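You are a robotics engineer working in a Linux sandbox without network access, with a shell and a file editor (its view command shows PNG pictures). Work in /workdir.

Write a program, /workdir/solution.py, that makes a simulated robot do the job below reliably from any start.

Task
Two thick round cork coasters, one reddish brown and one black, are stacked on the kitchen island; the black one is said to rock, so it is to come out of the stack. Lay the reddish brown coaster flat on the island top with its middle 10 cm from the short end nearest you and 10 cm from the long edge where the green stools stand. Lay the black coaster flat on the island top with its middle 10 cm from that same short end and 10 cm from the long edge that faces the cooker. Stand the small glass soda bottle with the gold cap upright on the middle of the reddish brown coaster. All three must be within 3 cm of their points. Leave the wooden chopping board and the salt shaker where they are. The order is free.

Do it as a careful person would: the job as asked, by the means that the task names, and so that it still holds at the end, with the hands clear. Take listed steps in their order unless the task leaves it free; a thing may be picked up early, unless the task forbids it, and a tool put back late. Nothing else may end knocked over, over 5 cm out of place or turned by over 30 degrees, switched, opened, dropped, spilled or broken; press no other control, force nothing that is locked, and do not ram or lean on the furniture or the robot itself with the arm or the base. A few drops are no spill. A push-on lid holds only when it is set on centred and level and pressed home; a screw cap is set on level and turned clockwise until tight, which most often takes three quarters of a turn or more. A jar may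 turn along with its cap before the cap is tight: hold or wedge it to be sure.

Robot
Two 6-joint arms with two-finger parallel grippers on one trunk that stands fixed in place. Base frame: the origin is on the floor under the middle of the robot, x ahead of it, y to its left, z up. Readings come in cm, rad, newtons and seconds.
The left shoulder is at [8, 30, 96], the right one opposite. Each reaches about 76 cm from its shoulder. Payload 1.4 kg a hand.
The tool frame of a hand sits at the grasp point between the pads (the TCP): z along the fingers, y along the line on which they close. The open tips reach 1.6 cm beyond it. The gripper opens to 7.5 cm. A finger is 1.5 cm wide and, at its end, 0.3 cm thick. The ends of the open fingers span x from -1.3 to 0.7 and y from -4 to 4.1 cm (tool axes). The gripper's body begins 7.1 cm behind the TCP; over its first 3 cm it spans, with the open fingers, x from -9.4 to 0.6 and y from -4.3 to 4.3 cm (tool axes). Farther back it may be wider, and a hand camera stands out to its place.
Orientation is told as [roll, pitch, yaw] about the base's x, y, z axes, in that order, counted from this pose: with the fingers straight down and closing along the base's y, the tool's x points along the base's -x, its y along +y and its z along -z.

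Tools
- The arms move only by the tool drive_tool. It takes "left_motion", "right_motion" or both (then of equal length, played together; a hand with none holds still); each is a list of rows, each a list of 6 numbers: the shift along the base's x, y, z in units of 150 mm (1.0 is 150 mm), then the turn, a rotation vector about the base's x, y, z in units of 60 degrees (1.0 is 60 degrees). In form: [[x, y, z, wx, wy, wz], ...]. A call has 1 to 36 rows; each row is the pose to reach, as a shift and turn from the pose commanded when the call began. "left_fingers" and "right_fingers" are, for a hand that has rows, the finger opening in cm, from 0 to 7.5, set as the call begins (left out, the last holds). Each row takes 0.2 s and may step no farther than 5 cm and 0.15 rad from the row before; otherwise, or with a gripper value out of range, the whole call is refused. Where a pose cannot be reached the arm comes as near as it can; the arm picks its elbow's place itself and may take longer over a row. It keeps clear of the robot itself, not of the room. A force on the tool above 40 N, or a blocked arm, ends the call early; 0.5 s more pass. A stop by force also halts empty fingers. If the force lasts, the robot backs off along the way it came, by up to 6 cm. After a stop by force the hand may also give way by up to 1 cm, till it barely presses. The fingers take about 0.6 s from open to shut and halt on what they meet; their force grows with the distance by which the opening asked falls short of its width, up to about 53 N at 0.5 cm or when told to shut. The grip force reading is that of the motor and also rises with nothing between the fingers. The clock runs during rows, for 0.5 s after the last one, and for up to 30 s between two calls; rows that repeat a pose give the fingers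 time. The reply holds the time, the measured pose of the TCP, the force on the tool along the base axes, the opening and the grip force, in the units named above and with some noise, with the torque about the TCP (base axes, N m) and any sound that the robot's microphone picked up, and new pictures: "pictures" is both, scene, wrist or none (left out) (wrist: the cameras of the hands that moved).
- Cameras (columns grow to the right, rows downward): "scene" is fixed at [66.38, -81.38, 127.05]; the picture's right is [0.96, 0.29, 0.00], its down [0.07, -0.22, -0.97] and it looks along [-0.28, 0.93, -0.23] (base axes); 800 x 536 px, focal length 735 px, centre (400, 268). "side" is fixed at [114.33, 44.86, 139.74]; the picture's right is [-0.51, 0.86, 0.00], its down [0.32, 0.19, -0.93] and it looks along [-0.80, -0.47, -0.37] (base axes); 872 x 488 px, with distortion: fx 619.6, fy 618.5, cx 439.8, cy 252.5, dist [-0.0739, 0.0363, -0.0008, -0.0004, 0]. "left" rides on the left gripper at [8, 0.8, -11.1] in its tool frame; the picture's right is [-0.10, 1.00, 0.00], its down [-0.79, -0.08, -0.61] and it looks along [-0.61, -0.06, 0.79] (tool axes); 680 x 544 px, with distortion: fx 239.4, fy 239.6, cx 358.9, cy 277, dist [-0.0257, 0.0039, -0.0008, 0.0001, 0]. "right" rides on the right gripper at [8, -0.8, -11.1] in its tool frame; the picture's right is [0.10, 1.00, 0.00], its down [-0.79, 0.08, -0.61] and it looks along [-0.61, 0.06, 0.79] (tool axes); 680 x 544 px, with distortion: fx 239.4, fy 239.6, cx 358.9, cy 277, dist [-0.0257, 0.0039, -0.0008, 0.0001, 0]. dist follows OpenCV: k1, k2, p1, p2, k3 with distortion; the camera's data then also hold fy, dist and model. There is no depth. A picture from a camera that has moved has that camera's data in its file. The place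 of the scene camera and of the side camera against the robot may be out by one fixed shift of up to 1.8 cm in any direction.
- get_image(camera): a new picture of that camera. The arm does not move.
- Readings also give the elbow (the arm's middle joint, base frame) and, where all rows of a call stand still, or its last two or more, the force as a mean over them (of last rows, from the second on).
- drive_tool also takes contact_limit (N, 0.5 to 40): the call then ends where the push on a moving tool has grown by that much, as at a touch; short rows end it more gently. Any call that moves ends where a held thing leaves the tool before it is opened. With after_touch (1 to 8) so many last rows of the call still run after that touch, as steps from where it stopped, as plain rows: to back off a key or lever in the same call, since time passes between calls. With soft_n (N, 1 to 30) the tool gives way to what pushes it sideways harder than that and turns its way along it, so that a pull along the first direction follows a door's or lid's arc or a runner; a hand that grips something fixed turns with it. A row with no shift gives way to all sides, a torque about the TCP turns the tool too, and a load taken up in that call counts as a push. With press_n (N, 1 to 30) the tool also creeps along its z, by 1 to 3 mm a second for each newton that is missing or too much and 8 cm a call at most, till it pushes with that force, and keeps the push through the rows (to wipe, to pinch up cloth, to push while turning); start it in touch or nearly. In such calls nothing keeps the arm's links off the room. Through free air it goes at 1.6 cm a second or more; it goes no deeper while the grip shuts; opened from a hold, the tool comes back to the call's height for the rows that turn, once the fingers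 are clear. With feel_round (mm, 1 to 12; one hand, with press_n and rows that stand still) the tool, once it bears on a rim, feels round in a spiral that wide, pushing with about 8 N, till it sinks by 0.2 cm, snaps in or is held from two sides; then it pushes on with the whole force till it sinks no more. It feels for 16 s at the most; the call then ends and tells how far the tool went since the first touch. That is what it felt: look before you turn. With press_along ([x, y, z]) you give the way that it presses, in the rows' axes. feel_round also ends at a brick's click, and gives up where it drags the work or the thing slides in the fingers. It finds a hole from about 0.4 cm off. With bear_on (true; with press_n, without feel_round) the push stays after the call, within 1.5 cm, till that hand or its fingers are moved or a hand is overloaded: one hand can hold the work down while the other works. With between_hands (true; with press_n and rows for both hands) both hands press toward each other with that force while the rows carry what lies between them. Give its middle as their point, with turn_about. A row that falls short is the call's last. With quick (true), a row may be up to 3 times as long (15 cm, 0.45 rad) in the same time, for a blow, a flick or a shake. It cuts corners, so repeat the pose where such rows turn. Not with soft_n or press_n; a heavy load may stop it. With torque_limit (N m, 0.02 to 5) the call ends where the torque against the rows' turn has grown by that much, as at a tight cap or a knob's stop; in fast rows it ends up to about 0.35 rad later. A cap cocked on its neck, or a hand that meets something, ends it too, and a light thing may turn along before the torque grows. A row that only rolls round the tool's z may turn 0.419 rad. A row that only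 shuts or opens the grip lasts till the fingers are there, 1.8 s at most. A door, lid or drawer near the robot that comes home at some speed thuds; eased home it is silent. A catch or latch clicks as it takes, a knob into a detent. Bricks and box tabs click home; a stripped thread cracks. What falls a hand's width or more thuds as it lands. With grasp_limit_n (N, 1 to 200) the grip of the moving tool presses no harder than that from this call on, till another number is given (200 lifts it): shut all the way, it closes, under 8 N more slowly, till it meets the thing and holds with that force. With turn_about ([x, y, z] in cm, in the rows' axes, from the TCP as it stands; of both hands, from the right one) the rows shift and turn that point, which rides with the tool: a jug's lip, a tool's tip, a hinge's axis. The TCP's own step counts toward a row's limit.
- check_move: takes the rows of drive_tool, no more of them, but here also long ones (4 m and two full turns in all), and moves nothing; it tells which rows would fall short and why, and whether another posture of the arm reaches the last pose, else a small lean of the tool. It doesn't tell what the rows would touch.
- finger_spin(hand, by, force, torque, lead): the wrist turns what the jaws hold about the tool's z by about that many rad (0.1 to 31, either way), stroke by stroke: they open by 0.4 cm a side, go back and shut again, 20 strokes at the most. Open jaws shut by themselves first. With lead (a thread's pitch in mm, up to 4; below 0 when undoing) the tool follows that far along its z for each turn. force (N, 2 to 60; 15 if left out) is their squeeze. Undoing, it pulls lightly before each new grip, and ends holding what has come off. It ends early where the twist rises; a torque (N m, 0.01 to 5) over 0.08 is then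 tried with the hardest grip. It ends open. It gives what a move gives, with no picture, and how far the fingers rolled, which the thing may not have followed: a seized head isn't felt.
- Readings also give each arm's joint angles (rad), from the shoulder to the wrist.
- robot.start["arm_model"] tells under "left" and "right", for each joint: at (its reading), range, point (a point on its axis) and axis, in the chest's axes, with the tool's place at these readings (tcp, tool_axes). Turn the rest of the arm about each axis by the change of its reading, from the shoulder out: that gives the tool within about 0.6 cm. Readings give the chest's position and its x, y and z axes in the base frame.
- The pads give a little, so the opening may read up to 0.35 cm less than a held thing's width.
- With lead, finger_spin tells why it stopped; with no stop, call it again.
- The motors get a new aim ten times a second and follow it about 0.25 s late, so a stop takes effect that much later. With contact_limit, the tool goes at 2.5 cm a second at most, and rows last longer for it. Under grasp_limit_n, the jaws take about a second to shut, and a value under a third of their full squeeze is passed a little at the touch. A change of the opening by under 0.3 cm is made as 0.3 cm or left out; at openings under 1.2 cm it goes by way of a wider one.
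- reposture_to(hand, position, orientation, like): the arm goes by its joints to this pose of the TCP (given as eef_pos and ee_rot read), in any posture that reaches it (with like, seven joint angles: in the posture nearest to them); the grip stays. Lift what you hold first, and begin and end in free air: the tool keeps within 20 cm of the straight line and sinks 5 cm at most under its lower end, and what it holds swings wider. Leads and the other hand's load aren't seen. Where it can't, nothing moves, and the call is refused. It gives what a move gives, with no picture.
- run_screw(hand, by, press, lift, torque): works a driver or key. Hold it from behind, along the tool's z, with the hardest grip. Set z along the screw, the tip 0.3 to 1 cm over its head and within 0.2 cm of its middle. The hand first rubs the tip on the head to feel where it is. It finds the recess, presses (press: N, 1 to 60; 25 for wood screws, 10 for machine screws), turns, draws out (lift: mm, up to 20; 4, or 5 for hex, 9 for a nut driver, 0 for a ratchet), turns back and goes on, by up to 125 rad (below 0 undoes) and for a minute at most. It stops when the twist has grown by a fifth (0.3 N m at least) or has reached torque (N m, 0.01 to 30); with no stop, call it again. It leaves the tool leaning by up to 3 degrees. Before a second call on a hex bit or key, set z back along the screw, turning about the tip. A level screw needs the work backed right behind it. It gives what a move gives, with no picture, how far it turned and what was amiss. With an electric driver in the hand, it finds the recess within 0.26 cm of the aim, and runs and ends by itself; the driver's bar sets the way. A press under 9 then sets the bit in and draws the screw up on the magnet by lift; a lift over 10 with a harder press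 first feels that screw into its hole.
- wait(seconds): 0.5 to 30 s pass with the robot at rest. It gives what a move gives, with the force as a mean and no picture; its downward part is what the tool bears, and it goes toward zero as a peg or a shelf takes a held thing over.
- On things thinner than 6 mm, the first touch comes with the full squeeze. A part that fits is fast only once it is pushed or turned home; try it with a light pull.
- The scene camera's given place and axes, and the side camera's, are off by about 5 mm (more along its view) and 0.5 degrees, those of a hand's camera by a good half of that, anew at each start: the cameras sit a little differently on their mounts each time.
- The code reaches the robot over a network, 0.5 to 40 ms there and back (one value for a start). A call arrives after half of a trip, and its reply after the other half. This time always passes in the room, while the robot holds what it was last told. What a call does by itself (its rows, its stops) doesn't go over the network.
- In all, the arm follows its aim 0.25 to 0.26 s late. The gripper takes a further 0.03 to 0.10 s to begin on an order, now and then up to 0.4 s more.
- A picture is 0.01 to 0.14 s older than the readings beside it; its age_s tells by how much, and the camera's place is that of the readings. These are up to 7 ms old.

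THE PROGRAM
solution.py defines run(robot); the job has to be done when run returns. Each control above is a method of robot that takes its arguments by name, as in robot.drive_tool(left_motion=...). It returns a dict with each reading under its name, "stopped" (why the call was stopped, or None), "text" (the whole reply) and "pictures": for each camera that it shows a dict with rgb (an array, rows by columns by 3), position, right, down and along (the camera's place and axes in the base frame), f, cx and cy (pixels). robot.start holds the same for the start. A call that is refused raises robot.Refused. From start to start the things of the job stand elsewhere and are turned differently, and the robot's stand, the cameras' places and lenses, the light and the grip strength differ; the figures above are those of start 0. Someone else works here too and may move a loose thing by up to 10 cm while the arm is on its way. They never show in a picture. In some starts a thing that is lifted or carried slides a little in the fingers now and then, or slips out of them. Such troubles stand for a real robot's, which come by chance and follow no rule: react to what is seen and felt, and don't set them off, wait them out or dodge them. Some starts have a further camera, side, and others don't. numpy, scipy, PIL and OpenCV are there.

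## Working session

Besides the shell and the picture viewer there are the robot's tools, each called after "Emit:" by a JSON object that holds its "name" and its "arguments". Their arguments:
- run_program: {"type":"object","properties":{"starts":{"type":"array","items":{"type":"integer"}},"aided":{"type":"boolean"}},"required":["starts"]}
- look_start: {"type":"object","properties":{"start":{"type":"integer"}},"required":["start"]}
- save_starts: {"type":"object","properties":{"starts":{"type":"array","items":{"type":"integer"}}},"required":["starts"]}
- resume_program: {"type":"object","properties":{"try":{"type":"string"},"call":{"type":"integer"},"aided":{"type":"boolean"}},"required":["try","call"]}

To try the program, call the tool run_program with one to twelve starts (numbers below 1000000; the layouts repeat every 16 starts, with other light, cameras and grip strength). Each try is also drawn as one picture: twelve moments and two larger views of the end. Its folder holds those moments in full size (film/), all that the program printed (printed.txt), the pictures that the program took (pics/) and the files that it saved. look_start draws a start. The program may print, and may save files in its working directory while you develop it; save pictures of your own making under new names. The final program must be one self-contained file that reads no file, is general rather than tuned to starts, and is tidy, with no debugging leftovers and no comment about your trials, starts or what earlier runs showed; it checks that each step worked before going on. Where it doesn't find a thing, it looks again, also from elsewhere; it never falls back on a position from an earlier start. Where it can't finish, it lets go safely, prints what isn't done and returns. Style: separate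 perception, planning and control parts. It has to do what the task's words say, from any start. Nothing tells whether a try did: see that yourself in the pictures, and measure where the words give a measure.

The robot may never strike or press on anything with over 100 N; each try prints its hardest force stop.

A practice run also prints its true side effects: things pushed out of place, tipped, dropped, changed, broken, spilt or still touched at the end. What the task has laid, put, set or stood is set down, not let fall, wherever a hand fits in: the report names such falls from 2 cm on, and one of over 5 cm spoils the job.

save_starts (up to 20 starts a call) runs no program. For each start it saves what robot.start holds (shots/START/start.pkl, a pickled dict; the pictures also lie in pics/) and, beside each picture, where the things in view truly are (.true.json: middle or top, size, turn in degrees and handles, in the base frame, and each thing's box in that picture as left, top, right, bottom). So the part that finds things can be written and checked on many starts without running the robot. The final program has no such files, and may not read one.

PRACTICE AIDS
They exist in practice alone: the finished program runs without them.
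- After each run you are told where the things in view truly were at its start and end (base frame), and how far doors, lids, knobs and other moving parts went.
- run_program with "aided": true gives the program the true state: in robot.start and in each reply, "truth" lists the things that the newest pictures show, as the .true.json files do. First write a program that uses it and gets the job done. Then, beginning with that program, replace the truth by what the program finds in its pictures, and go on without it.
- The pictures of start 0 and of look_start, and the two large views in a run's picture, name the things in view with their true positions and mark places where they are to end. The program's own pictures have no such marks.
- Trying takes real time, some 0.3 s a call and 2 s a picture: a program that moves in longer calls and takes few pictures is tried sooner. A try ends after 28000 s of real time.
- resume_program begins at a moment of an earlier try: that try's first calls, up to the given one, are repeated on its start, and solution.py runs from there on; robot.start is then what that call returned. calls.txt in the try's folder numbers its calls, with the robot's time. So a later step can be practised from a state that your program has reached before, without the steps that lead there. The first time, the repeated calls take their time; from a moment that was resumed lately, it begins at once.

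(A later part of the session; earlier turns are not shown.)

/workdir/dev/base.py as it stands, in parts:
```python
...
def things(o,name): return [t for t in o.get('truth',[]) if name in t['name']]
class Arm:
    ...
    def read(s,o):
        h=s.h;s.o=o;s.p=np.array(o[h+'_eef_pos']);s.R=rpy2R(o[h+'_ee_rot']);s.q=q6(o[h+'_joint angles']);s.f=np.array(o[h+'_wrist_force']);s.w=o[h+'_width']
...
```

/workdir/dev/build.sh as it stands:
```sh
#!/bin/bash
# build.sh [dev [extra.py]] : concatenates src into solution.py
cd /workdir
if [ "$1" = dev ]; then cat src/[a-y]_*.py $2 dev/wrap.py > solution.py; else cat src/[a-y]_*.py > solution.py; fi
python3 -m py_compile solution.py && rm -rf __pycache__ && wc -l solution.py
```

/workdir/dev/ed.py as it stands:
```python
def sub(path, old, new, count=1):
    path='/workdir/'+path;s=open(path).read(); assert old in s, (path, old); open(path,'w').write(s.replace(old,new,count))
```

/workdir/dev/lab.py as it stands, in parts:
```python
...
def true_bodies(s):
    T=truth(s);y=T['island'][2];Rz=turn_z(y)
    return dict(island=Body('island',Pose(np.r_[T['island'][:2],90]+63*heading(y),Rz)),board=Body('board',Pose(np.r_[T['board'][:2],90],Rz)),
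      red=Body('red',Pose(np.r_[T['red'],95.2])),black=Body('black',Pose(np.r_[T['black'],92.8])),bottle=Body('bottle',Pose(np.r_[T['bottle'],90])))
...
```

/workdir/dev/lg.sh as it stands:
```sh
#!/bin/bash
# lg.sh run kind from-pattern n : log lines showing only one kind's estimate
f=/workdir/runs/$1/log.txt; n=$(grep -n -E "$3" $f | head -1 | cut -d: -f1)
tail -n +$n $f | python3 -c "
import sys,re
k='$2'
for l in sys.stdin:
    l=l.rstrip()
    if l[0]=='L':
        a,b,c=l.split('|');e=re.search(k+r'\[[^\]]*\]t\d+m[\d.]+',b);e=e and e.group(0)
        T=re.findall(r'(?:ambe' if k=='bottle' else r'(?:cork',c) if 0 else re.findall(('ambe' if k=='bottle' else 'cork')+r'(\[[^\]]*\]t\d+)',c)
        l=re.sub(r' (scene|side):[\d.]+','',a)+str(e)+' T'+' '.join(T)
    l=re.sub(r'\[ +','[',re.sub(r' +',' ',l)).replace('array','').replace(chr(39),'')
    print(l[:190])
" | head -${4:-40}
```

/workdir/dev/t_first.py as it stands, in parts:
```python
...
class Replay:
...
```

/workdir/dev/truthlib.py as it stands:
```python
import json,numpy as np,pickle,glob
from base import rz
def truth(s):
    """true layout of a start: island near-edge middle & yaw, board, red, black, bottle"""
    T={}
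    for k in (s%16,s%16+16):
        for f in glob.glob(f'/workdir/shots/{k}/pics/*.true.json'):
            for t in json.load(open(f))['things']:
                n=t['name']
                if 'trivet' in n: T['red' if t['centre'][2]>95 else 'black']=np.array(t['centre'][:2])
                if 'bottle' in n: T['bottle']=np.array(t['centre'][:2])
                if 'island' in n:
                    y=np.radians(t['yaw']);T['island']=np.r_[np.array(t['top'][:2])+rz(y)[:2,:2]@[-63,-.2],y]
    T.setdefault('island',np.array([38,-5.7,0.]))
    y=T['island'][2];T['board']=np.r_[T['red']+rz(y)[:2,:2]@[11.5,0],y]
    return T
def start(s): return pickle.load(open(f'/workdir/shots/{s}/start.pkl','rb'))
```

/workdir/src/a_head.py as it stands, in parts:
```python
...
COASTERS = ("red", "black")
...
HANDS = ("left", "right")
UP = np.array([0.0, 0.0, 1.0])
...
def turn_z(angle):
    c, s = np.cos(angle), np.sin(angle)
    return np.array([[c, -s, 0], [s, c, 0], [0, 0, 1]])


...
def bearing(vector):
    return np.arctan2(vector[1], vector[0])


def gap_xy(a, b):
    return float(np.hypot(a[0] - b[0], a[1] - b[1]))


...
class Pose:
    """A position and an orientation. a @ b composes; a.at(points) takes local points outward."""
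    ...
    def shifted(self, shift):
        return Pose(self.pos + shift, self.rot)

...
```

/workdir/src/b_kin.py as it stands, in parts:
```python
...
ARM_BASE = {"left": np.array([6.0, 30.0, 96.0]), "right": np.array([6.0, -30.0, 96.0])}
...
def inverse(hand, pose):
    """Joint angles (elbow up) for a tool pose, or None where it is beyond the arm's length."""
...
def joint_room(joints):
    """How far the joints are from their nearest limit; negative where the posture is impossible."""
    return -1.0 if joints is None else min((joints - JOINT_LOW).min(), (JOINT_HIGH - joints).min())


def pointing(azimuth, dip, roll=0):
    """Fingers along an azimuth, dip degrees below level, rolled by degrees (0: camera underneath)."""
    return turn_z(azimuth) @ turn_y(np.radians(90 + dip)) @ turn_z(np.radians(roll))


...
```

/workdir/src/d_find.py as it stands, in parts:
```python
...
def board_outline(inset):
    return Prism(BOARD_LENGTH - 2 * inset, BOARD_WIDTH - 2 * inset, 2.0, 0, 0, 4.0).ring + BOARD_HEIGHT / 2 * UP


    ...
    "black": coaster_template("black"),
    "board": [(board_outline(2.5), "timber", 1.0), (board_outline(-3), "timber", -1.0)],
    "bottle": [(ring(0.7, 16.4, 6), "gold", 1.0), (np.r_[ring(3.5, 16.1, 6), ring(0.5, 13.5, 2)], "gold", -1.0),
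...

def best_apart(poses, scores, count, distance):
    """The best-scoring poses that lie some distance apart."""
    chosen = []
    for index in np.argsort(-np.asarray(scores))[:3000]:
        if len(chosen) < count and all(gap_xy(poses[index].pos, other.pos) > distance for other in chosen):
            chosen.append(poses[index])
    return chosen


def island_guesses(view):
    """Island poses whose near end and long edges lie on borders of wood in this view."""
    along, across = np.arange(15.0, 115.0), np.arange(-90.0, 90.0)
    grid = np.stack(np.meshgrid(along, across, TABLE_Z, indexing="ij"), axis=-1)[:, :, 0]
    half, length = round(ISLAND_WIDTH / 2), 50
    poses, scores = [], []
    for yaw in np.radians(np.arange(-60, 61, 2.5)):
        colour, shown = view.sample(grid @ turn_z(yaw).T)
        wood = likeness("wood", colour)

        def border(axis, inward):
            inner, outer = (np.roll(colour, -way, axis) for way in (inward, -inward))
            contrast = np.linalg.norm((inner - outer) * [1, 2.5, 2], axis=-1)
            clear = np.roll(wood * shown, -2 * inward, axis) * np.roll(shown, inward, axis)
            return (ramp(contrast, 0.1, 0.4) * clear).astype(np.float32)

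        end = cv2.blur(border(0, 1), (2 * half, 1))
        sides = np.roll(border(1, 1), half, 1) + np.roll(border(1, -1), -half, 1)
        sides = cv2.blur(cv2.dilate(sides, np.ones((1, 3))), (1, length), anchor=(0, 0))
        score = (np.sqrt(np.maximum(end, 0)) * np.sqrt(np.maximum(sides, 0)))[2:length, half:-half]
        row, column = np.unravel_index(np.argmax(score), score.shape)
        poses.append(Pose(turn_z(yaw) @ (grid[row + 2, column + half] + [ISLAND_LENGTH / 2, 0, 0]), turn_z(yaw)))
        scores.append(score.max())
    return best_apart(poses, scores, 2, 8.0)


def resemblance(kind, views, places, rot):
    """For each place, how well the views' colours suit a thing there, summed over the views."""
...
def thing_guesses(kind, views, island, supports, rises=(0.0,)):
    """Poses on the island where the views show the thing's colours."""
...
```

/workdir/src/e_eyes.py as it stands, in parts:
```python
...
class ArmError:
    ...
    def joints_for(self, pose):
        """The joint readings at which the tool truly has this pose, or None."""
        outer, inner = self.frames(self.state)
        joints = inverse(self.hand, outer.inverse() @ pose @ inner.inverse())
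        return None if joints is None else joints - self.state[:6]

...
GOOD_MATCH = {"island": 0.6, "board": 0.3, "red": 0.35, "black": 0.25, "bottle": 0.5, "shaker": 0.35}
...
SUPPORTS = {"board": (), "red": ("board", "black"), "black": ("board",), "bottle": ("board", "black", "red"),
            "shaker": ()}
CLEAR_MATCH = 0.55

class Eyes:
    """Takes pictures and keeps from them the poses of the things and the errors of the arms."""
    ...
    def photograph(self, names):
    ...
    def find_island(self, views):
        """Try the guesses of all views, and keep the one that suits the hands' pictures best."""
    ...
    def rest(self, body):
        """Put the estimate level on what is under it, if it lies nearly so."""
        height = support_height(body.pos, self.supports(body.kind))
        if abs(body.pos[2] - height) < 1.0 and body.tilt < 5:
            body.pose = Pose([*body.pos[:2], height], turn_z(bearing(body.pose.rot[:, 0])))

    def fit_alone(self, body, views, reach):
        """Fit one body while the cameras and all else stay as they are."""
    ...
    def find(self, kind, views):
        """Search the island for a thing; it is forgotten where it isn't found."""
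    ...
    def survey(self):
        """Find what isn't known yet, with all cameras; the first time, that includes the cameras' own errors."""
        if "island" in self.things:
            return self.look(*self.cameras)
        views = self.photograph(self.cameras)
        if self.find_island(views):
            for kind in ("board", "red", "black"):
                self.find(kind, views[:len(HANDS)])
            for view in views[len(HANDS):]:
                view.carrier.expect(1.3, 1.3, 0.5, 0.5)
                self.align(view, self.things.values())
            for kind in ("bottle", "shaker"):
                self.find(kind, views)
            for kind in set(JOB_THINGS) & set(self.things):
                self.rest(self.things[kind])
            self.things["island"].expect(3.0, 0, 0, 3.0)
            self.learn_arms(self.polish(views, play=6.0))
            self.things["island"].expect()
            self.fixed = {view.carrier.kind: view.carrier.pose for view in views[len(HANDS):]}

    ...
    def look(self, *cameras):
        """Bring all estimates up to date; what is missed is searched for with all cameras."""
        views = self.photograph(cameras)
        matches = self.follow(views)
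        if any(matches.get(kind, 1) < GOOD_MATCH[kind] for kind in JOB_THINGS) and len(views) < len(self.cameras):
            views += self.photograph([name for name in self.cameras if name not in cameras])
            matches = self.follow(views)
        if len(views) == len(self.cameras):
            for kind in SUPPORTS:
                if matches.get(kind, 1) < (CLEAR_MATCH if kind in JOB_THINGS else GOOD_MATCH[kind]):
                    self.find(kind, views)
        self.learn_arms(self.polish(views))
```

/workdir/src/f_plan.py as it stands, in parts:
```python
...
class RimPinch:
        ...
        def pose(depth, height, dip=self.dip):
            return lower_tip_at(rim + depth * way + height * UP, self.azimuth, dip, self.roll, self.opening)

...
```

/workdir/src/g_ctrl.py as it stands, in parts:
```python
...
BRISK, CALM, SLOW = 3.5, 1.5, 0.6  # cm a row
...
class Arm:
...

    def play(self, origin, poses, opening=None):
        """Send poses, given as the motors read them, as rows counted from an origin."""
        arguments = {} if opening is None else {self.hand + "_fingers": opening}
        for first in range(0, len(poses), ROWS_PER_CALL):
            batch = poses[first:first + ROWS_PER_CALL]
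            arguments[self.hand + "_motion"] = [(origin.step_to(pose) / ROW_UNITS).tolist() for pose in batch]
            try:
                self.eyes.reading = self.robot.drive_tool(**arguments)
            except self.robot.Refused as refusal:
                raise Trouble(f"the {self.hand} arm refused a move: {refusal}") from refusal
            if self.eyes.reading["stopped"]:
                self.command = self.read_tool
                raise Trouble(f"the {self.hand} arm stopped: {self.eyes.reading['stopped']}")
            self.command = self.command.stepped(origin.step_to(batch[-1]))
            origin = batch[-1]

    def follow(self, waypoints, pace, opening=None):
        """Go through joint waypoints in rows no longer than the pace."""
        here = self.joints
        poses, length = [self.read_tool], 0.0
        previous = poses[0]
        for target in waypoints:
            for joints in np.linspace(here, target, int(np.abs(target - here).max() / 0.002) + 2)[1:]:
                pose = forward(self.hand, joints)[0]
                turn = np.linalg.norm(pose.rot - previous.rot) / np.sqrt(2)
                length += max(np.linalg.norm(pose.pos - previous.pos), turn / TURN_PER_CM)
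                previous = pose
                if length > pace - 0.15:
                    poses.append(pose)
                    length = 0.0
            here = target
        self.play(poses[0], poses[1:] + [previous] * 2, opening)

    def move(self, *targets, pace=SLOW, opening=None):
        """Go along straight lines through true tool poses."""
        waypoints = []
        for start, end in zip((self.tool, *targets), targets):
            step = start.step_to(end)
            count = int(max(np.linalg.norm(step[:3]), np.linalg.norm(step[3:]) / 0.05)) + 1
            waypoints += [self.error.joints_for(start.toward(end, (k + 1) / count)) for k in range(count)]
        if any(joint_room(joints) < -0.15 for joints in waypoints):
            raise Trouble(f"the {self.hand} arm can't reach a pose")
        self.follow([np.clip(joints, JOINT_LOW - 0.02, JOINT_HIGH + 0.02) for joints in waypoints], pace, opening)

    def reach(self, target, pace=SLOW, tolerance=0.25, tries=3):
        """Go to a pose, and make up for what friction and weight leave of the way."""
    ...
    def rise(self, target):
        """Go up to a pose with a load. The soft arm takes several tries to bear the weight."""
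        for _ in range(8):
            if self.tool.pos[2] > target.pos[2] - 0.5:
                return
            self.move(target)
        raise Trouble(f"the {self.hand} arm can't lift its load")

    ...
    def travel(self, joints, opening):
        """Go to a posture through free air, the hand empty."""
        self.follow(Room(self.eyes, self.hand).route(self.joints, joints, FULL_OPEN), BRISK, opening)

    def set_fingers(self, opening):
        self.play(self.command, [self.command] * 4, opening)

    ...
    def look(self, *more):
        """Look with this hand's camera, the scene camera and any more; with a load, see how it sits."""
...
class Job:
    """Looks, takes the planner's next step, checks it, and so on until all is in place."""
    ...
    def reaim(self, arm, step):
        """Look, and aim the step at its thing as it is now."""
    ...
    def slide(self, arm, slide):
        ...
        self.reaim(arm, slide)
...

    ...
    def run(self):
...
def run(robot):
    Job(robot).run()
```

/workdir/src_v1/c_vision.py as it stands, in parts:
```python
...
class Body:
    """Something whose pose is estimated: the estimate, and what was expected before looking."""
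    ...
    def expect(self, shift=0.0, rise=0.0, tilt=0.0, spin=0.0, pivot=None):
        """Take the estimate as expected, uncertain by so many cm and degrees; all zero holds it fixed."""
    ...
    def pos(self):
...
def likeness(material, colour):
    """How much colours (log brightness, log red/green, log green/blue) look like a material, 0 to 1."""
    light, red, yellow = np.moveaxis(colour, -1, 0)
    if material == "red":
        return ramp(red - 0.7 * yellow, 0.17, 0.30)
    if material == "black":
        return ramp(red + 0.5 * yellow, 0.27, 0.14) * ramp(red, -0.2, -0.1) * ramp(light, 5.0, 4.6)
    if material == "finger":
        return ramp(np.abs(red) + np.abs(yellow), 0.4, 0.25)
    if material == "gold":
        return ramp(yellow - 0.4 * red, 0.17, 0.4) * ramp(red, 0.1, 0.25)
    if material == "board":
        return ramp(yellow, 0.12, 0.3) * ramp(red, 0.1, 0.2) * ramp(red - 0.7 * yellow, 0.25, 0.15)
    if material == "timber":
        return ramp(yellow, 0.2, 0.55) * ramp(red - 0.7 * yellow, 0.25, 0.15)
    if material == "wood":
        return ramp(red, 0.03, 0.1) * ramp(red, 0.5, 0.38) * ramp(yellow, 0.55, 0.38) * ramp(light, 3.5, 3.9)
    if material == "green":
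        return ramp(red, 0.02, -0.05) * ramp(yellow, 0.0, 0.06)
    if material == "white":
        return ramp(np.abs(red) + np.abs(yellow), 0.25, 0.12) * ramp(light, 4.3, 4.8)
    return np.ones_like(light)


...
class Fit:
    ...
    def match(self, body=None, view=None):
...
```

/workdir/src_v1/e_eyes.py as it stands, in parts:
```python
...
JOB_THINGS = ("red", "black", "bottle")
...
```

View /tmp/lk.png

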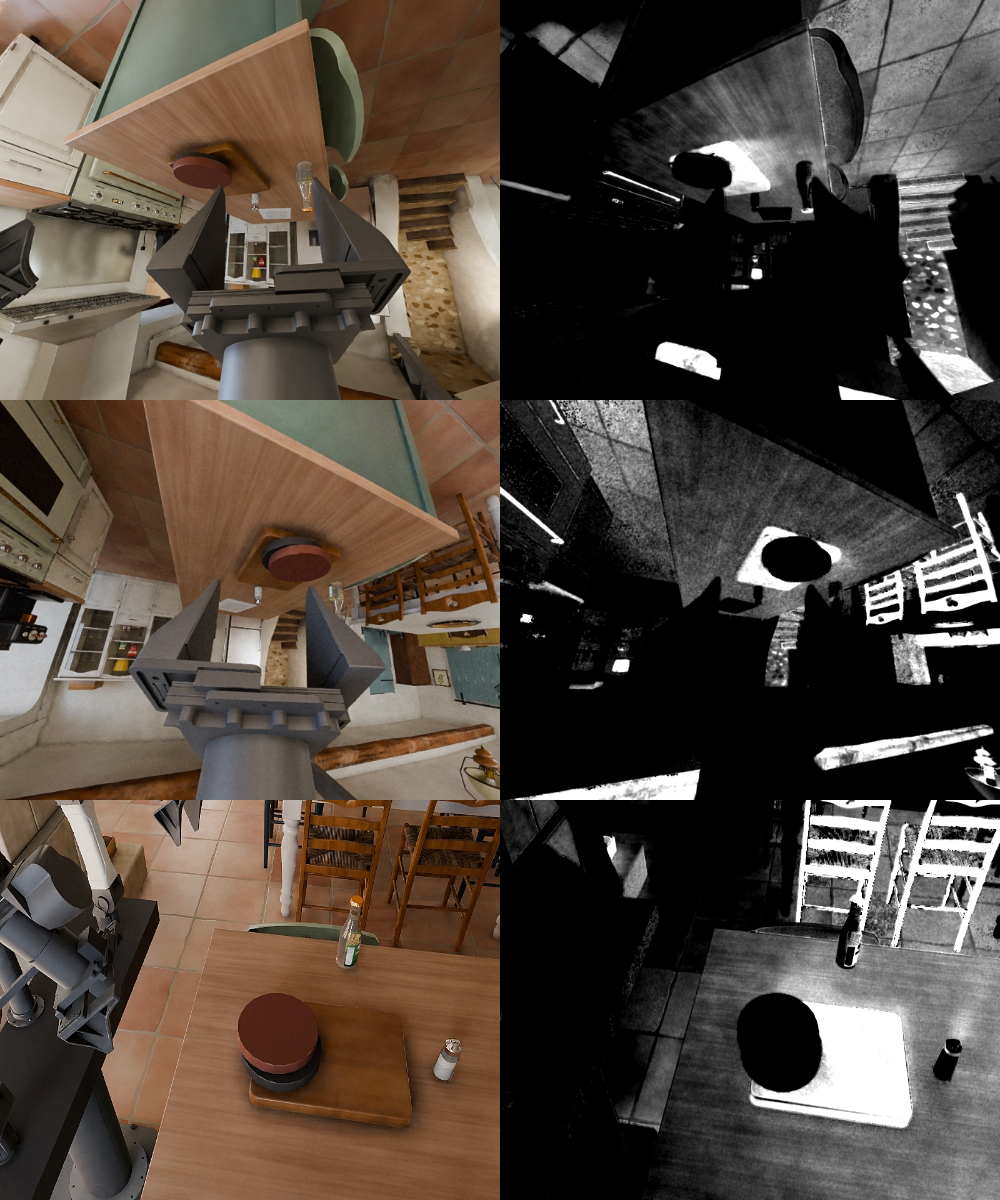

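```bash
cd /workdir/dev; python3 - <<'EOF'
from ed import sub
sub('src/c_vision.py','''    if material == "wood":
''','''    if material == "laden timber":
        return np.max([likeness(part, colour) for part in ("timber", *COASTERS)], axis=0)
    if material == "wood":
''')
sub('src/d_find.py','''    "board": [(board_outline(2.5), "timber", 1.0), (board_outline(-3), "timber", -1.0)],''',
'''    "board": [(np.r_[board_outline(2), board_outline(6)], "laden timber", 1.0), (board_outline(-3), "timber", -1.0)],''')
sub('src/d_find.py','''    poses, scores = [], []
    for yaw in yaws:
        rot = island.pose.rot @ turn_z(yaw)
        score = resemblance(kind, views, places, rot)
        for index in np.argsort(-score)[:600]:
            poses.append(Pose(places[index], rot))
            scores.append(score[index])
    return best_apart(poses, scores, 4, 5.0)
''','''    guesses = []
    for yaw in yaws:
        rot = island.pose.rot @ turn_z(yaw)
        scores = resemblance(kind, views, places, rot)
        guesses += [(scores[index], Pose(places[index], rot)) for index in best_apart(places, scores, 4, 5.0)]
    return [pose for _, pose in sorted(guesses, key=lambda guess: -guess[0])[:8]]
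''')
sub('src/d_find.py','''def best_apart(poses, scores, count, distance):
    """The best-scoring poses that lie some distance apart."""
    chosen = []
    for index in np.argsort(-np.asarray(scores))[:3000]:
        if len(chosen) < count and all(gap_xy(poses[index].pos, other.pos) > distance for other in chosen):
            chosen.append(poses[index])
    return chosen
''','''def best_apart(places, scores, count, distance):
    """The indices of the best-scoring places that lie some distance apart."""
    chosen = []
    for index in np.argsort(-np.asarray(scores))[:600]:
        if len(chosen) < count and all(gap_xy(places[index], places[other]) > distance for other in chosen):
            chosen.append(index)
    return chosen
''')
sub('src/d_find.py','''    return best_apart(poses, scores, 2, 8.0)
''','''    return [poses[index] for index in best_apart([pose.pos for pose in poses], scores, 2, 8.0)]
''')
EOF
export OMP_NUM_THREADS=1 OPENBLAS_NUM_THREADS=1
cat > t_board2.py <<'EOF'
from t_first import *
def one(run):
    n=int(run.split('start')[1]);R=Replay(run);E=Eyes(R)
    views=E.photograph(E.cameras);E.find_island(views);I=E.things['island'];B=true_bodies(n%16)
    tb=I.pose@B['island'].pose.inverse()@B['board'].pose;hv=views[:2];o=[]
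    for p in thing_guesses('board',hv,I,[]):
        b=Body('board',p).expect(2,0,0,8);f=E.fit_alone(b,hv,24);c=resemblance('board',hv,b.pos[None],b.pose.rot)[0]/2
        ok=gap_xy(b.pos,tb.pos)<1 and abs(np.sin(bearing(b.pose.rot[:,0])-bearing(tb.rot[:,0])))<.05
        o.append((ok,f.match(),c))
    return run+' '+''.join('*' if k else '.' for k,_,_ in o)+' good %s bad %s'%tuple(np.round(max([x[1:] for x in o if x[0]==w],default=(0,0)),2) for w in(True,False))
from multiprocessing import Pool
with Pool(2) as p:
    for r in p.imap(one,[os.path.basename(d) for d in sorted(glob.glob('/workdir/runs/0[01][019]_*')) if os.path.exists(d+'/log.pkl')]): print(r,flush=True)
EOF
time python3 t_board2.py
```

```text
009_start32 *.**.... good [0.62 0.75] bad [0.42 0.59]
009_start33 *..**.*. good [0.69 0.64] bad [0.36 0.55]
009_start35 **...... good [0.62 0.71] bad [0.47 0.68]
009_start40 *.*.*..* good [0.7  0.65] bad [0.39 0.57]
009_start45 **.*.... good [0.71 0.59] bad [0.38 0.58]
009_start46 *.**.... good [0.71 0.62] bad [0.47 0.65]
010_start34 *.*.*... good [0.6  0.78] bad [0.37 0.65]
010_start36 *.*..... good [0.74 0.69] bad [0.56 0.66]
010_start37 ***..... good [0.68 0.61] bad [0.4  0.57]
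010_start38 .*.*.... good [0.62 0.66] bad [0.39 0.62]
010_start39 ***..... good [0.62 0.71] bad [0.35 0.63]
010_start40 **...*.. good [0.69 0.65] bad [0.4  0.56]
010_start41 .*....** good [0.6  0.69] bad [0.29 0.64]
010_start42 *.*..... good [0.69 0.67] bad [0.51 0.67]
010_start43 **.*.... good [0.61 0.7 ] bad [0.37 0.59]
010_start44 .*...*.. good [0.72 0.68] bad [0.4  0.63]
010_start47 *.*..*.* good [0.7 0.7] bad [0.38 0.59]
010_start48 **.....* good [0.62 0.69] bad [0.42 0.59]
011_start49 **.*.... good [0.71 0.61] bad [0.35 0.53]
011_start50 *.**.... good [0.62 0.76] bad [0.4  0.62]
011_start51 *.*.*... good [0.61 0.66] bad [0.33 0.59]
011_start52 *...*... good [0.74 0.65] bad [0.43 0.57]
011_start53 .*.*.... good [0.7  0.53] bad [0.39 0.46]
011_start54 **..*... good [0.62 0.79] bad [0.35 0.6 ]
011_start55 ***...*. good [0.61 0.77] bad [0.36 0.62]
011_start56 **..*... good [0.68 0.72] bad [0.41 0.6 ]
011_start57 **.*...* good [0.63 0.79] bad [0.38 0.64]
011_start58 **..*... good [0.7  0.71] bad [0.34 0.61]
011_start59 ****..*. good [0.58 0.78] bad [0.41 0.64]
011_start60 ...*..*. good [0.7  0.67] bad [0.34 0.64]
real	1m35.656s
user	2m59.611s
sys	0m0.985s
```

```bash
cd /workdir/dev; python3 - <<'EOF'
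from ed import sub
sub('src/e_eyes.py','''            for kind in ("bottle", "shaker"):
                self.find(kind, views)
            for kind in set(JOB_THINGS) & set(self.things):
                self.rest(self.things[kind])
''','''            for kind in SUPPORTS:
                self.find(kind, views)
''')
sub('src/e_eyes.py','''(CLEAR_MATCH if kind in JOB_THINGS else GOOD_MATCH[kind])''','''CLEAR_MATCH''')
EOF
./lg.sh 011_start56 black TROUBLE 24; echo; ./lg.sh 011_start59 black TROUBLE 22; tail -5 ../runs/011_start56/calls.txt
```

```text
TROUBLE the black coaster is no longer where it was
L11 left:0.88(0.0,0.1) right:0.88(0.1,0.0) black[69. -2.9 92.8]t0m0.90 T[43.3, 23.8, 91.2]t0 [68.5, -3.4, 94.0]t0
#74 93 r move<withdraw<recover n7 p[46.7 -0.7 100.8] dip17 e[-0.1 0. -1.4]1.5 f[-1. 1. -3.] w5.2
#75 96 r travel<look_from<look_around n16 p[33.1 -29.5 123. ] dip38 e[0.4 -0.2 0.7]0.6 f[-1. -1. -3.] w7.5
L12 left:0.89(0.0,0.1) right:0.90(0.1,0.5) black[69. -2.8 92.8]t0m0.89 T[43.3, 23.8, 91.2]t0 [68.5, -3.4, 94.0]t0
PLAN black Slide goal [43.4 -25.2 90. ] {hand: right, place: ([59.3, -1.6, 90. ]), swing: 0.0, dip: 32.0, roll: 90.0} 0s
#81 103 r travel<slide n15 p[63.4 -4.9 102.7] dip31 e[-0.6 0. 0.6]0.8 f[-1. -0. 1.] w0.0
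L13 right:0.83(0.5,1.2) black[68.8 -2.9 92.8]t0m0.83 T[43.3, 23.8, 91.2]t0 [68.5, -3.4, 94.0]t0
#85 108 r move<reach<slide n13 p[64.4 -5. 97.4] dip32 e[0.5 -0. 0.4]0.4 f[-0. -1. 2.] w0.0
#86 110 r move<reach<slide n3 p[63.9 -5.1 96.3] dip33 e[0. -0. -0.7]0.5 f[3. 1. 1.] w0.0
#87 111 r move<reach<slide n3 p[63.9 -5. 96.3] dip32 e[-0.1 0. -0.7]0.4 f[0. -0. -2.] w0.0
#88 118 r move<slide n36 p[54.3 -3.7 98.5] dip32 e[-0.1 0.1 -0.3]0.2 f[0. 0. -3.] w0.0
#89 120 r move<slide n6 p[54.4 -3.8 100.8] dip32 e[0.2 -0.1 0.1]0.1 f[1. -1. -3.] w0.0
#90 124 r travel<look_from<look_around n14 p[32.5 -29.1 123. ] dip40 e[-0. 0.1 0.9]0.5 f[-0. 2. -3.] w7.47
L14 left:0.89(0.1,0.1) right:0.89(0.2,0.9) black[66.9 -3. 92.8]t0m0.89 T[43.3, 23.8, 91.2]t0 [66.5, -3.6, 94.0]t0
PLAN black Slide goal [43.4 -25.2 90. ] {hand: right, place: ([59.3, -1.6, 90. ]), swing: 0.0, dip: 42.0, roll: 0.0} 0s
#96 130 r travel<slide n15 p[62. -5.5 102.4] dip42 e[-0.1 -0.4 0.2]0.3 f[-10. -4. -4.] w0.0
L15 right:0.85(0.3,0.5) black[66.9 -3. 92.8]t0m0.90 T[43.3, 23.8, 91.2]t0 [66.5, -3.6, 94.0]t0
#100 136 r move<reach<slide n12 p[62.5 -4.9 96.9] dip42 e[0.4 0.2 -0.4]0.3 f[9. 4. 2.] w0.0
#101 137 r move<reach<slide n3 p[62.1 -5.1 96.9] dip42 e[-0. -0. -0.3]0.3 f[3. 1. 0.] w0.0
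#102 138 r move<reach<slide n2 p[62. -5.1 96.9] dip42 e[-0.1 -0. -0.3]0.6 f[0. 0. -2.] w0.0
#103 146 r move<slide n36 p[54.7 -3.7 100.7] dip42 e[0. 0.1 0.3]0.1 f[-5. -4. -4.] w0.0
#104 147 r move<slide n3 p[54.7 -3.7 101.8] dip42 e[0.1 0. 0.3]0.4 f[-1. -1. -2.] w0.0
#105 150 r travel<look_from<look_around n14 p[32.7 -29.4 122.5] dip39 e[-0. -0.1 0.4]0.4 f[1. 1. -2.] w7.5

TROUBLE the black coaster is no longer where it was
L11 left:0.84(0.1,0.1) right:0.75(0.0,0.1) black[55.9 -4.6 92.8]t0m0.87 T[48.5, 23.8, 91.2]t0 [55.4, -4.2, 94.0]t0
#77 102 r move<withdraw<recover n4 p[33.3 -4.6 97.2] dip5 e[-0.1 -0.1 -0.7]1.1 f[-1. 1. -2.] w5.2
#78 106 r travel<look_from<look_around n17 p[33.3 -30.1 121.5] dip42 e[0.4 0.1 -0.1]0.6 f[1. 1. -2.] w7.5
L12 left:0.84(0.1,0.1) right:0.89(0.2,0.2) black[55.9 -4.6 92.8]t0m0.91 T[48.5, 23.8, 91.2]t0 [55.4, -4.2, 94.0]t0
PLAN black Slide goal [48.4 -26.1 90. ] {hand: right, place: ([46.6, -2.6, 90. ]), swing: 0.0, dip: 55.0, roll: 0.0} 0s
#84 113 r travel<slide n14 p[54.6 -5.2 103.2] dip54 e[-0.4 -0.2 0.8]1.1 f[-4. -2. -2.] w0.0
L13 right:0.85(0.2,0.5) black[55.8 -4.6 92.8]t0m0.93 T[48.5, 23.8, 91.2]t0 [55.4, -4.2, 94.0]t0
#88 119 r move<reach<slide n14 p[55.2 -4.7 97.1] dip56 e[0.2 0.2 -0.5]0.6 f[0. 1. 1.] w0.0
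#89 120 r move<reach<slide n3 p[55.1 -4.9 97. ] dip56 e[0.1 0.1 -0.4]0.4 f[5. 3. 1.] w0.0
#90 121 r move<reach<slide n3 p[55. -5. 97.3] dip55 e[0. 0. -0.2]0.3 f[6. 3. 2.] w0.0
#91 129 r move<slide n36 p[45.8 -3.5 99.1] dip54 e[-0.1 -0.4 0.3]0.6 f[-1. -2. -2.] w0.0
#92 131 r move<slide n7 p[45.8 -3.5 102.4] dip54 e[0. -0.1 0.5]0.6 f[-4. -3. -3.] w0.0
#93 134 r travel<look_from<look_around n13 p[33.3 -30.1 121.1] dip43 e[0.3 0.2 -0.4]1.0 f[-0. 2. -3.] w7.5
L14 left:0.84(0.0,0.1) right:0.89(0.1,0.5) black[50.6 -3.1 92.8]t0m0.88 T[48.5, 23.8, 91.2]t0 [50.1, -2.7, 94.0]t0
PLAN black Slide goal [48.4 -26.1 90. ] {hand: right, place: ([46.6, -2.6, 90. ]), swing: 0.0, dip: 55.0, roll: 0.0} 0s
#99 140 r travel<slide n13 p[49.2 -3.9 103. ] dip55 e[-0.6 -0.3 0.5]0.5 f[-4. -5. -1.] w0.0
L15 right:0.83(0.1,0.4) black[50.5 -3. 92.8]t0m0.89 T[48.5, 23.8, 91.2]t0 [50.1, -2.7, 94.0]t0
#103 146 r move<reach<slide n13 p[50. -3.2 97.7] dip54 e[0.3 0.3 0.1]0.5 f[2. 1. 1.] w0.0
#104 147 r move<reach<slide n3 p[49.9 -3.4 97.3] dip55 e[0.1 0.1 -0.3]0.3 f[2. 0. 1.] w0.0
#105 148 r move<reach<slide n2 p[49.8 -3.5 97.1] dip55 e[0. 0. -0.5]0.5 f[5. 3. 2.] w0.0
#106 154 r move<slide n31 p[45.7 -3.4 101.7] dip55 e[-0.1 -0.3 0.2]0.5 f[-4. -2. -3.] w0.0
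254 418.5 s wait
255 418.5 s get_image
256 418.6 s get_image
257 418.6 s get_image
258 418.7 s get_imageException ignored on flushing sys.stdout:
BrokenPipeError: [Errno 32] Broken pipe
```

```bash
cd /workdir/dev; python3 - <<'EOF'
from ed import sub
g='src/g_ctrl.py'
sub(g,'''    def play(self, origin, poses, opening=None):
        """Send poses, given as the motors read them, as rows counted from an origin."""
        arguments = {} if opening is None else {self.hand + "_fingers": opening}
''','''    def play(self, origin, poses, opening=None, press=None):
        """Send poses, given as the motors read them, as rows counted from an origin; press is a push down in N."""
        arguments = {} if opening is None else {self.hand + "_fingers": opening}
        if press:
            arguments.update(press_n=press, press_along=[0, 0, -1])
''')
sub(g,'''    def follow(self, waypoints, pace, opening=None):''','''    def follow(self, waypoints, pace, opening=None, press=None):''')
sub(g,'''[previous] * 2, opening)''','''[previous] * 2, opening, press)''')
sub(g,'''    def move(self, *targets, pace=SLOW, opening=None):''','''    def move(self, *targets, pace=SLOW, opening=None, press=None):''')
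sub(g,'''for joints in waypoints], pace, opening)''','''for joints in waypoints], pace, opening, press)''')
sub(g,'''BRISK, opening)

    def set_fingers''','''BRISK, opening)
        self.command = self.read_tool

    def set_fingers''')
EOF
cat > x_drag2.py <<'EOF'


def _xs(self, arm, slide):
    arm.travel(arm.error.joints_for(slide.hover), slide.opening)
    self.reaim(arm, slide)
    arm.reach(slide.ready)
    way=slide.poses[:-2]
    arm.move(way[0].shifted(-1.0*UP))
    for _ in range(2): arm.play(arm.command,[arm.command]*10,press=PRESS)
    arm.look()
    h=len(way)//2
    arm.move(*way[1:h+1],press=PRESS)
    arm.look()
    arm.move(*way[h+1:],press=PRESS)
    arm.look()
    arm.rise(slide.away)
    arm.look()
    raise SystemError
Job.slide=_xs
PRESS=5
EOF
./build.sh dev dev/x_drag2.py; sed -n 74,82p ../runs/011_start56/calls.txt
```

```text
1850 solution.py
74 92.6 s drive_tool
75 96.4 s drive_tool
76 97.5 s wait
77 97.5 s get_image
78 97.6 s get_image
79 97.6 s get_image
80 97.7 s get_image
81 103.3 s drive_tool
82 104.4 s wait
```

Emit:
{"name": "resume_program", "arguments": {"try": "011_start56", "call": 75, "aided": true}}

```text
start 56: the program ran to its end; ended at 157 s after 44 calls; force stops 0; side effects: none; picture: runs/012_start56/film.png
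truly, at the start (base frame, cm): cork trivet middle [58.3, -0.7, 96.4], turned -180.0 degrees; island top top [96.0, -0.5, 90.0], turned 0.0 degrees; cork trivet middle [59.3, -2.4, 94.0], turned 180.0 degrees; amber soda bottle middle [76.9, 27.2, 98.2], turned 172.0 degrees; right stool seat middle [60.9, 25.8, 74.7], slid to 13.5 (shut 0.0, open 14.0)
truly, at the end (base frame, cm): cork trivet middle [43.3, 23.8, 91.2], turned -177.0 degrees; island top top [96.0, -0.5, 90.0], turned 0.0 degrees; cork trivet middle [68.4, -3.4, 94.0], turned 178.0 degrees; amber soda bottle middle [76.9, 27.2, 98.2], turned 172.0 degrees; chopping board middle [69.8, -0.7, 91.4], turned 180.0 degrees; right stool seat middle [60.9, 25.8, 74.7], slid to 13.5 (shut 0.0, open 14.0); salt shaker middle [93.8, 0.0, 94.4], turned 180.0 degrees
truly, parts that move: right stool seat slides from 0 (shut) to 140 (open) mm: 135 at the start, 135 to 135 on the way, 135 at the end
CRASH run
    Job(robot).run()
    ~~~~~~~~~~~~~~^^
  File "solution.py", line 1747, in run
    self.take_step()
    ~~~~~~~~~~~~~~^^
  File "solution.py", line 1729, in take_step
    self.slide(arm, step)
    ~~~~~~~~~~^^^^^^^^^^^
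  File "solution.py", line 1776, in _xs
    raise SystemError
SystemError
```

```bash
cd /workdir/dev; ./lg.sh 012_start56 black PLAN 22
```

```text
PLAN black Slide goal [43.5 -25.3 90. ] {hand: right, place: ([59.5, -1.8, 90. ]), swing: 0.0, dip: 32.0, roll: 90.0} 0s
#17 122 r travel n15 p[63.8 -5.4 102.7] dip32 e[-0.3 -0.3 0.6]0.9 f[-1. -1. 0.] w0.0
L2 right:0.86(0.7,1.2) black[69. -3. 92.8]t0m0.83 T[43.3, 23.8, 91.2]t0 [68.5, -3.4, 94.0]t0
#21 127 r move<reach n14 p[64.4 -4.9 97.5] dip31 e[0.3 0.2 0.5]0.8 f[-1. -1. 2.] w0.0
#22 128 r move<reach n3 p[64.2 -5. 97. ] dip32 e[0.1 0.1 -0.1]0.4 f[-1. -0. 2.] w0.0
#23 130 r move n6 p[64.3 -5. 96.2] dip30 e[0.2 0.1 1.1]1.7 f[0. -0. 3.] w0.0
#24 133 r n10 p[64.7 -4.8 96. ] dip28 e[0.5 0.2 -0.2]2.6 f[-0. 0. 4.] w0.0
#25 135 r n10 p[65. -4.6 96. ] dip26 e[0.3 0.2 -0.1]1.9 f[-1. -0. 5.] w0.0
L3 right:0.77(0.1,0.2) black[69. -3. 92.8]t0m0.85 T[43.3, 23.8, 91.2]t0 [68.6, -3.4, 94.0]t0
#29 140 r move n14 p[61.5 -4.5 95.8] dip26 e[2.2 0.1 -0.2]6.5 f[5. 2. 6.] w0.0
L4 right:0.88(0.2,0.2) black[68.9 -2.9 92.8]t0m0.93 T[43.3, 23.8, 91.2]t0 [68.5, -3.4, 94.0]t0
#33 146 r move n16 p[55.4 -3.6 93.7] dip31 e[0.8 0.4 -2.4]1.1 f[5. 0. 6.] w0.0
L5 right:0.88(0.2,0.6) black[68.9 -2.9 92.8]t0m0.93 T[43.3, 23.8, 91.2]t0 [68.4, -3.4, 94.0]t0
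#37 152 r move<rise n17 p[50.5 -5. 93.3] dip47 e[-4.2 -1.1 -7.7]15.2 f[-0. -0. -3.] w0.0
#38 156 r move<rise n18 p[54.2 -3.9 100.7] dip33 e[-0.4 0.1 -0.3]1.4 f[0. 1. -2.] w0.0
L6 right:0.84(0.6,0.9) black[68.9 -3. 92.8]t0m0.94 T[43.3, 23.8, 91.2]t0 [68.4, -3.4, 94.0]t0
Traceback (most recent call last):
 File "solution.py", line 1848, in run
 try: _run(_ST[robot])
 ~~~~^^^^^^^^^^^^^^
 File "solution.py", line 1758, in run
 Job(robot).run()Traceback (most recent call last):
  File "<string>", line 6, in <module>
    if l[0]=='L':
       ~^^^
IndexError: string index out of range
```

```bash
cd /workdir; for r in 011_start56 011_start53 011_start59 010_start44; do echo == $r; grep -E '^(PLAN.*Slide|L)' runs/$r/log.txt | python3 -c "
import sys,re
L=sys.stdin.read().split('\n')
for i,l in enumerate(L):
    if l.startswith('PLAN'):
        T=lambda s:re.findall(r'cork(\[[^\]]*\])',s)
        print(l.split()[1],re.sub(r'[ \']|array','',l[l.index('{'):]),T(L[i-1]),'->',T(L[i+2]) if i+2<len(L) else '')
" | cut -c1-230 | head -8; done; cd dev; python3 - <<'EOF'
from lab import *
for s in range(16):
    B=true_bodies(s);print(s,B['black'].pos[:2],B['board'].pos[:2],'r %.0f'%min(gap_xy(B['black'].pos,ARM_BASE[h]) for h in HANDS),B['bottle'].pos[:2],end=' | ' if s%2==0 else '\n')
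for dip in(5,10,15,20,25,30,35,45,55,65):
    o=[]
    for roll in(0,90):
        rot=pointing(0,dip,roll)
        o.append(max(r for r in np.arange(40,80,.5) if joint_room(inverse('right',Pose(np.array([6+r,-30,94])-rot@[0,0,1.6],rot)))>.05))
    print(dip,o,end='; ')
EOF
```

```text
== 011_start56
black {hand:right,place:([59.3,-1.6,90.]),swing:0.0,dip:32.0,roll:90.0}0s ['[43.3, 23.8, 91.2]', '[68.5, -3.4, 94.0]'] -> ['[43.3, 23.8, 91.2]', '[66.5, -3.6, 94.0]']
black {hand:right,place:([59.3,-1.6,90.]),swing:0.0,dip:42.0,roll:0.0}0s ['[43.3, 23.8, 91.2]', '[66.5, -3.6, 94.0]'] -> ['[43.3, 23.8, 91.2]', '[66.5, -3.6, 94.0]']
black {hand:right,place:([59.3,-1.6,90.]),swing:0.0,dip:42.0,roll:0.0}0s ['[43.3, 23.8, 91.2]', '[66.5, -3.6, 94.0]'] -> ['[43.3, 23.8, 91.2]', '[66.5, -3.6, 94.0]']
black {hand:right,place:([59.3,-1.6,90.]),swing:0.0,dip:42.0,roll:0.0}0s ['[43.3, 23.8, 91.2]', '[66.5, -3.6, 94.0]'] -> ['[43.3, 23.8, 91.2]', '[66.6, -3.6, 94.0]']
black {hand:right,place:([59.3,-1.6,90.]),swing:0.0,dip:42.0,roll:0.0}0s ['[43.3, 23.8, 91.2]', '[66.6, -3.6, 94.0]'] -> ['[43.3, 23.8, 91.2]', '[66.6, -3.6, 94.0]']
black {hand:right,place:([59.3,-1.6,90.]),swing:0.0,dip:42.0,roll:0.0}0s ['[43.3, 23.8, 91.2]', '[66.6, -3.6, 94.0]'] -> ['[43.3, 23.8, 91.2]', '[66.6, -3.5, 94.0]']
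black {hand:right,place:([59.3,-1.6,90.]),swing:0.0,dip:42.0,roll:0.0}0s ['[43.3, 23.8, 91.2]', '[66.6, -3.5, 94.0]'] -> ['[43.3, 23.8, 91.2]', '[66.7, -3.5, 94.0]']
black {hand:right,place:([59.3,-1.6,90.]),swing:0.0,dip:42.0,roll:0.0}0s ['[43.3, 23.8, 91.2]', '[66.7, -3.5, 94.0]'] -> ['[43.3, 23.8, 91.2]', '[66.7, -3.5, 94.0]']
== 011_start53
black {hand:right,place:([62.2,-1.3,90.]),swing:0.0,dip:32.0,roll:90.0}0s ['[48.5, 18.9, 91.2]', '[70.7, -2.9, 94.0]'] -> ['[48.5, 18.9, 91.2]', '[70.1, -2.9, 94.0]']
black {hand:right,place:([62.2,-1.3,90.]),swing:0.0,dip:32.0,roll:90.0}0s ['[48.5, 18.9, 91.2]', '[70.1, -2.9, 94.0]'] -> ['[48.5, 18.9, 91.2]', '[69.5, -2.8, 94.0]']
black {hand:right,place:([62.2,-1.3,90.]),swing:0.0,dip:32.0,roll:90.0}0s ['[48.5, 18.9, 91.2]', '[69.5, -2.8, 94.0]'] -> ['[48.5, 18.9, 91.2]', '[68.9, -2.7, 94.0]']
black {hand:right,place:([62.2,-1.3,90.]),swing:0.0,dip:32.0,roll:90.0}0s ['[48.5, 18.9, 91.2]', '[68.9, -2.7, 94.0]'] -> ['[48.5, 18.9, 91.2]', '[68.2, -2.6, 94.0]']
black {hand:right,place:([62.2,-1.3,90.]),swing:0.0,dip:32.0,roll:90.0}0s ['[48.5, 18.9, 91.2]', '[68.2, -2.6, 94.0]'] -> ['[48.5, 18.9, 91.2]', '[67.6, -2.6, 94.0]']
black {hand:right,place:([62.2,-1.3,90.]),swing:0.0,dip:32.0,roll:90.0}0s ['[48.5, 18.9, 91.2]', '[67.6, -2.6, 94.0]'] -> ['[48.5, 18.9, 91.2]', '[67.1, -2.5, 94.0]']
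black {hand:right,place:([62.2,-1.3,90.]),swing:0.0,dip:32.0,roll:90.0}0s ['[48.5, 18.9, 91.2]', '[67.1, -2.5, 94.0]'] -> ['[48.5, 18.9, 91.2]', '[66.8, -2.5, 94.0]']
black {hand:right,place:([62.2,-1.3,90.]),swing:0.0,dip:32.0,roll:90.0}0s ['[48.5, 18.9, 91.2]', '[66.8, -2.5, 94.0]'] -> ['[48.5, 18.9, 91.2]', '[66.3, -2.4, 94.0]']
== 011_start59
black {hand:right,place:([46.6,-2.6,90.]),swing:0.0,dip:55.0,roll:0.0}0s ['[48.5, 23.8, 91.2]', '[55.4, -4.2, 94.0]'] -> ['[48.5, 23.8, 91.2]', '[50.1, -2.7, 94.0]']
black {hand:right,place:([46.6,-2.6,90.]),swing:0.0,dip:55.0,roll:0.0}0s ['[48.5, 23.8, 91.2]', '[50.1, -2.7, 94.0]'] -> ['[47.7, -2.4, 94.0]', '[48.5, 23.8, 91.2]']
== 010_start44
red {hand:left,place:([48.5,29.3,90.]),swing:0.0,dip:55.0,roll:0.0}0s ['[44.2, 28.2, 91.2]', '[48.5, -20.5, 91.2]'] -> ['[48.5, -20.5, 91.2]', '[48.8, 28.4, 91.2]']
0 [47.  -7.4] [57.5 -5.7] r 47 [74.5 13.6] | 1 [58.6 -2.4] [69.1 -0.7] r 59 [78.1 28.8]
2 [46.2 -7.4] [56.7 -5.7] r 46 [65.4 19.7] | 3 [52.4 -7.4] [62.9 -5.7] r 52 [66.3 16.9]
4 [64.8 -2.4] [75.3 -0.7] r 65 [77.1 29.9] | 5 [59.6 -7.4] [70.1 -5.7] r 58 [74.2 22.4]
6 [50.5  0.7] [61.   2.4] r 53 [72.9 25.5] | 7 [46.7  2.6] [57.2  4.3] r 49 [69.2 33.8]
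8 [59.3 -2.4] [69.8 -0.7] r 60 [76.9 27.2] | 9 [54.1  7.6] [64.6  9.3] r 53 [76.6 31. ]
10 [56.8 -2.4] [67.3 -0.7] r 58 [65.1 23.2] | 11 [45.9 -2.4] [56.4 -0.7] r 49 [65.3 26. ]
12 [63.   2.6] [73.5  4.3] r 63 [68.1 31.2] | 13 [64.3 -2.8] [70.43  5.83] r 64 [52.2 31.7]
14 [57.8 -2.4] [68.3 -0.7] r 59 [79.7 25.7] | 15 [61.5 -2.4] [72.  -0.7] r 62 [79.5 30.3]
5 [np.float64(78.5), np.float64(78.5)]; 10 [np.float64(77.5), np.float64(78.5)]; 15 [np.float64(76.0), np.float64(77.5)]; 20 [np.float64(75.0), np.float64(77.0)]; 25 [np.float64(73.0), np.float64(75.5)]; 30 [np.float64(71.0), np.float64(74.0)]; 35 [np.float64(69.0), np.float64(72.5)]; 45 [np.float64(64.5), np.float64(68.5)]; 55 [np.float64(59.5), np.float64(64.0)]; 65 [np.float64(54.5), np.float64(59.5)]; 
```

```bash
cd /workdir/dev; cat t_fuzz.py t_plan.py; cp -r ../src ../src_v2
```

```text
from t_plan import *
def drop(E,k,xy):
    sup=[E.things[o] for o in E.things if o not in(k,'island','bottle') and not(k=='black' and o=='red')]
    I=E.things['island'].pose.local(np.r_[xy,90])
    if I[0]<-63+4 or abs(I[1])>31: return False
    if k=='bottle':
        h=support_height(np.r_[xy,90]+ring(3,0,8),sup)
        if np.ptp(h)>.1: return False
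        E.things[k].pose=Pose([*xy,h[0]]);return True
    if gap_xy(xy,E.things['bottle'].pos)<11.5: return False
    p=resting_pose(np.r_[xy,90],sup)
    if Body(k,p).tilt>25: return False
    E.things[k].pose=p;return True
n0,n1=int(sys.argv[1]),int(sys.argv[2]);good=0
for seed in (range(n0,n1) if len(sys.argv)==3 else map(int,sys.argv[1:])):
    R=np.random.default_rng(seed);E=fake(seed%16);when=R.integers(3);mode=R.choice(['move','slip'])
    def hook(n,E,P):
        if n!=when: return
        for _ in range(50):
            k=JOB_THINGS[when] if mode=='slip' else R.choice(JOB_THINGS)
            b=E.things[k];d=heading(R.uniform(0,7))*R.uniform(4,10)
            xy=(b.pos+(P.goal(k)-b.pos)*R.uniform(.05,1)+d*.15 if mode=='slip' else b.pos+d)[:2]
            if k=='black' and P.covered('black'):
                r=E.things['red'].pos
                if drop(E,k,xy): drop(E,'red',(r+d)[:2]);return
            elif drop(E,k,xy): return
    t=time.time();ok,out=play(E,hook);good+=ok
    if not ok or len(out)>4 or 'X' in str(out): print(seed,mode,when,ok,*out,'%.0fs'%(time.time()-t),flush=True)
print(good,'of',n1-n0)
from lab import *
PARK={h:forward(h,LOOKOUTS[0])[0] for h in HANDS}
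def fake(s):
    class R: start=start(s)
    E=Eyes(R);E.things=true_bodies(s);E.reading=dict(R.start)
    for h in HANDS: E.reading[h+'_joint angles']=np.insert(inverse(h,PARK[h]),2,0)
    return E
def rt(r,a,b):
    try: return len(r.route(a,b,FULL_OPEN))
    except Trouble: return 'X %.1f %.1f'%(r.clearance(a,6),r.clearance(b,6))
def play(E,hook=None,verbose=True):
    P=Planner(E);out=[]
    for n in range(10):
        if hook: hook(n,E,P)
        if not P.undone(): return True,out
        try: g=P.next_step()
        except Trouble as t: out.append('STUCK '+' '.join(f'{k}{E.things[k].pos.round(0)}' for k in JOB_THINGS));return False,out
        r=Room(E,g.hand);k=g.kind;n1=rt(r,inverse(g.hand,PARK[g.hand]),inverse(g.hand,g.hover))
        if isinstance(g,Slide):
            out.append(f'{k}:slide{g.hand[0]}{E.things[k].pos.round(0)}>{g.place[:2].round(0)} r{n1}');E.things[k].pose=resting_pose(g.place,E.supports(k))
        else:
            rel,path=P.plan_release(g,g.grip(),g.lifted,P.destinations(k))
            hi=max((p@g.grip()).at(LOAD_POINTS[k])[:,2].min() for p in path)
            E.things[k].pose=Pose(rel.goal);r=Room(E,g.hand)
            out.append(f"{k}:{g.hand[0]}az{np.degrees(g.azimuth):.0f}d{g.dip}>{rel.goal[:2].round(0)}hi{hi:.0f} r{n1},{rt(r,inverse(g.hand,rel.away),inverse(g.hand,PARK[g.hand]))}")
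    return False,out
if __name__=='__main__':
  for s in map(int,sys.argv[1:] or range(16)):
    t=time.time();ok,out=play(fake(s));print(s,ok,*out,'%.0fs'%(time.time()-t))
```

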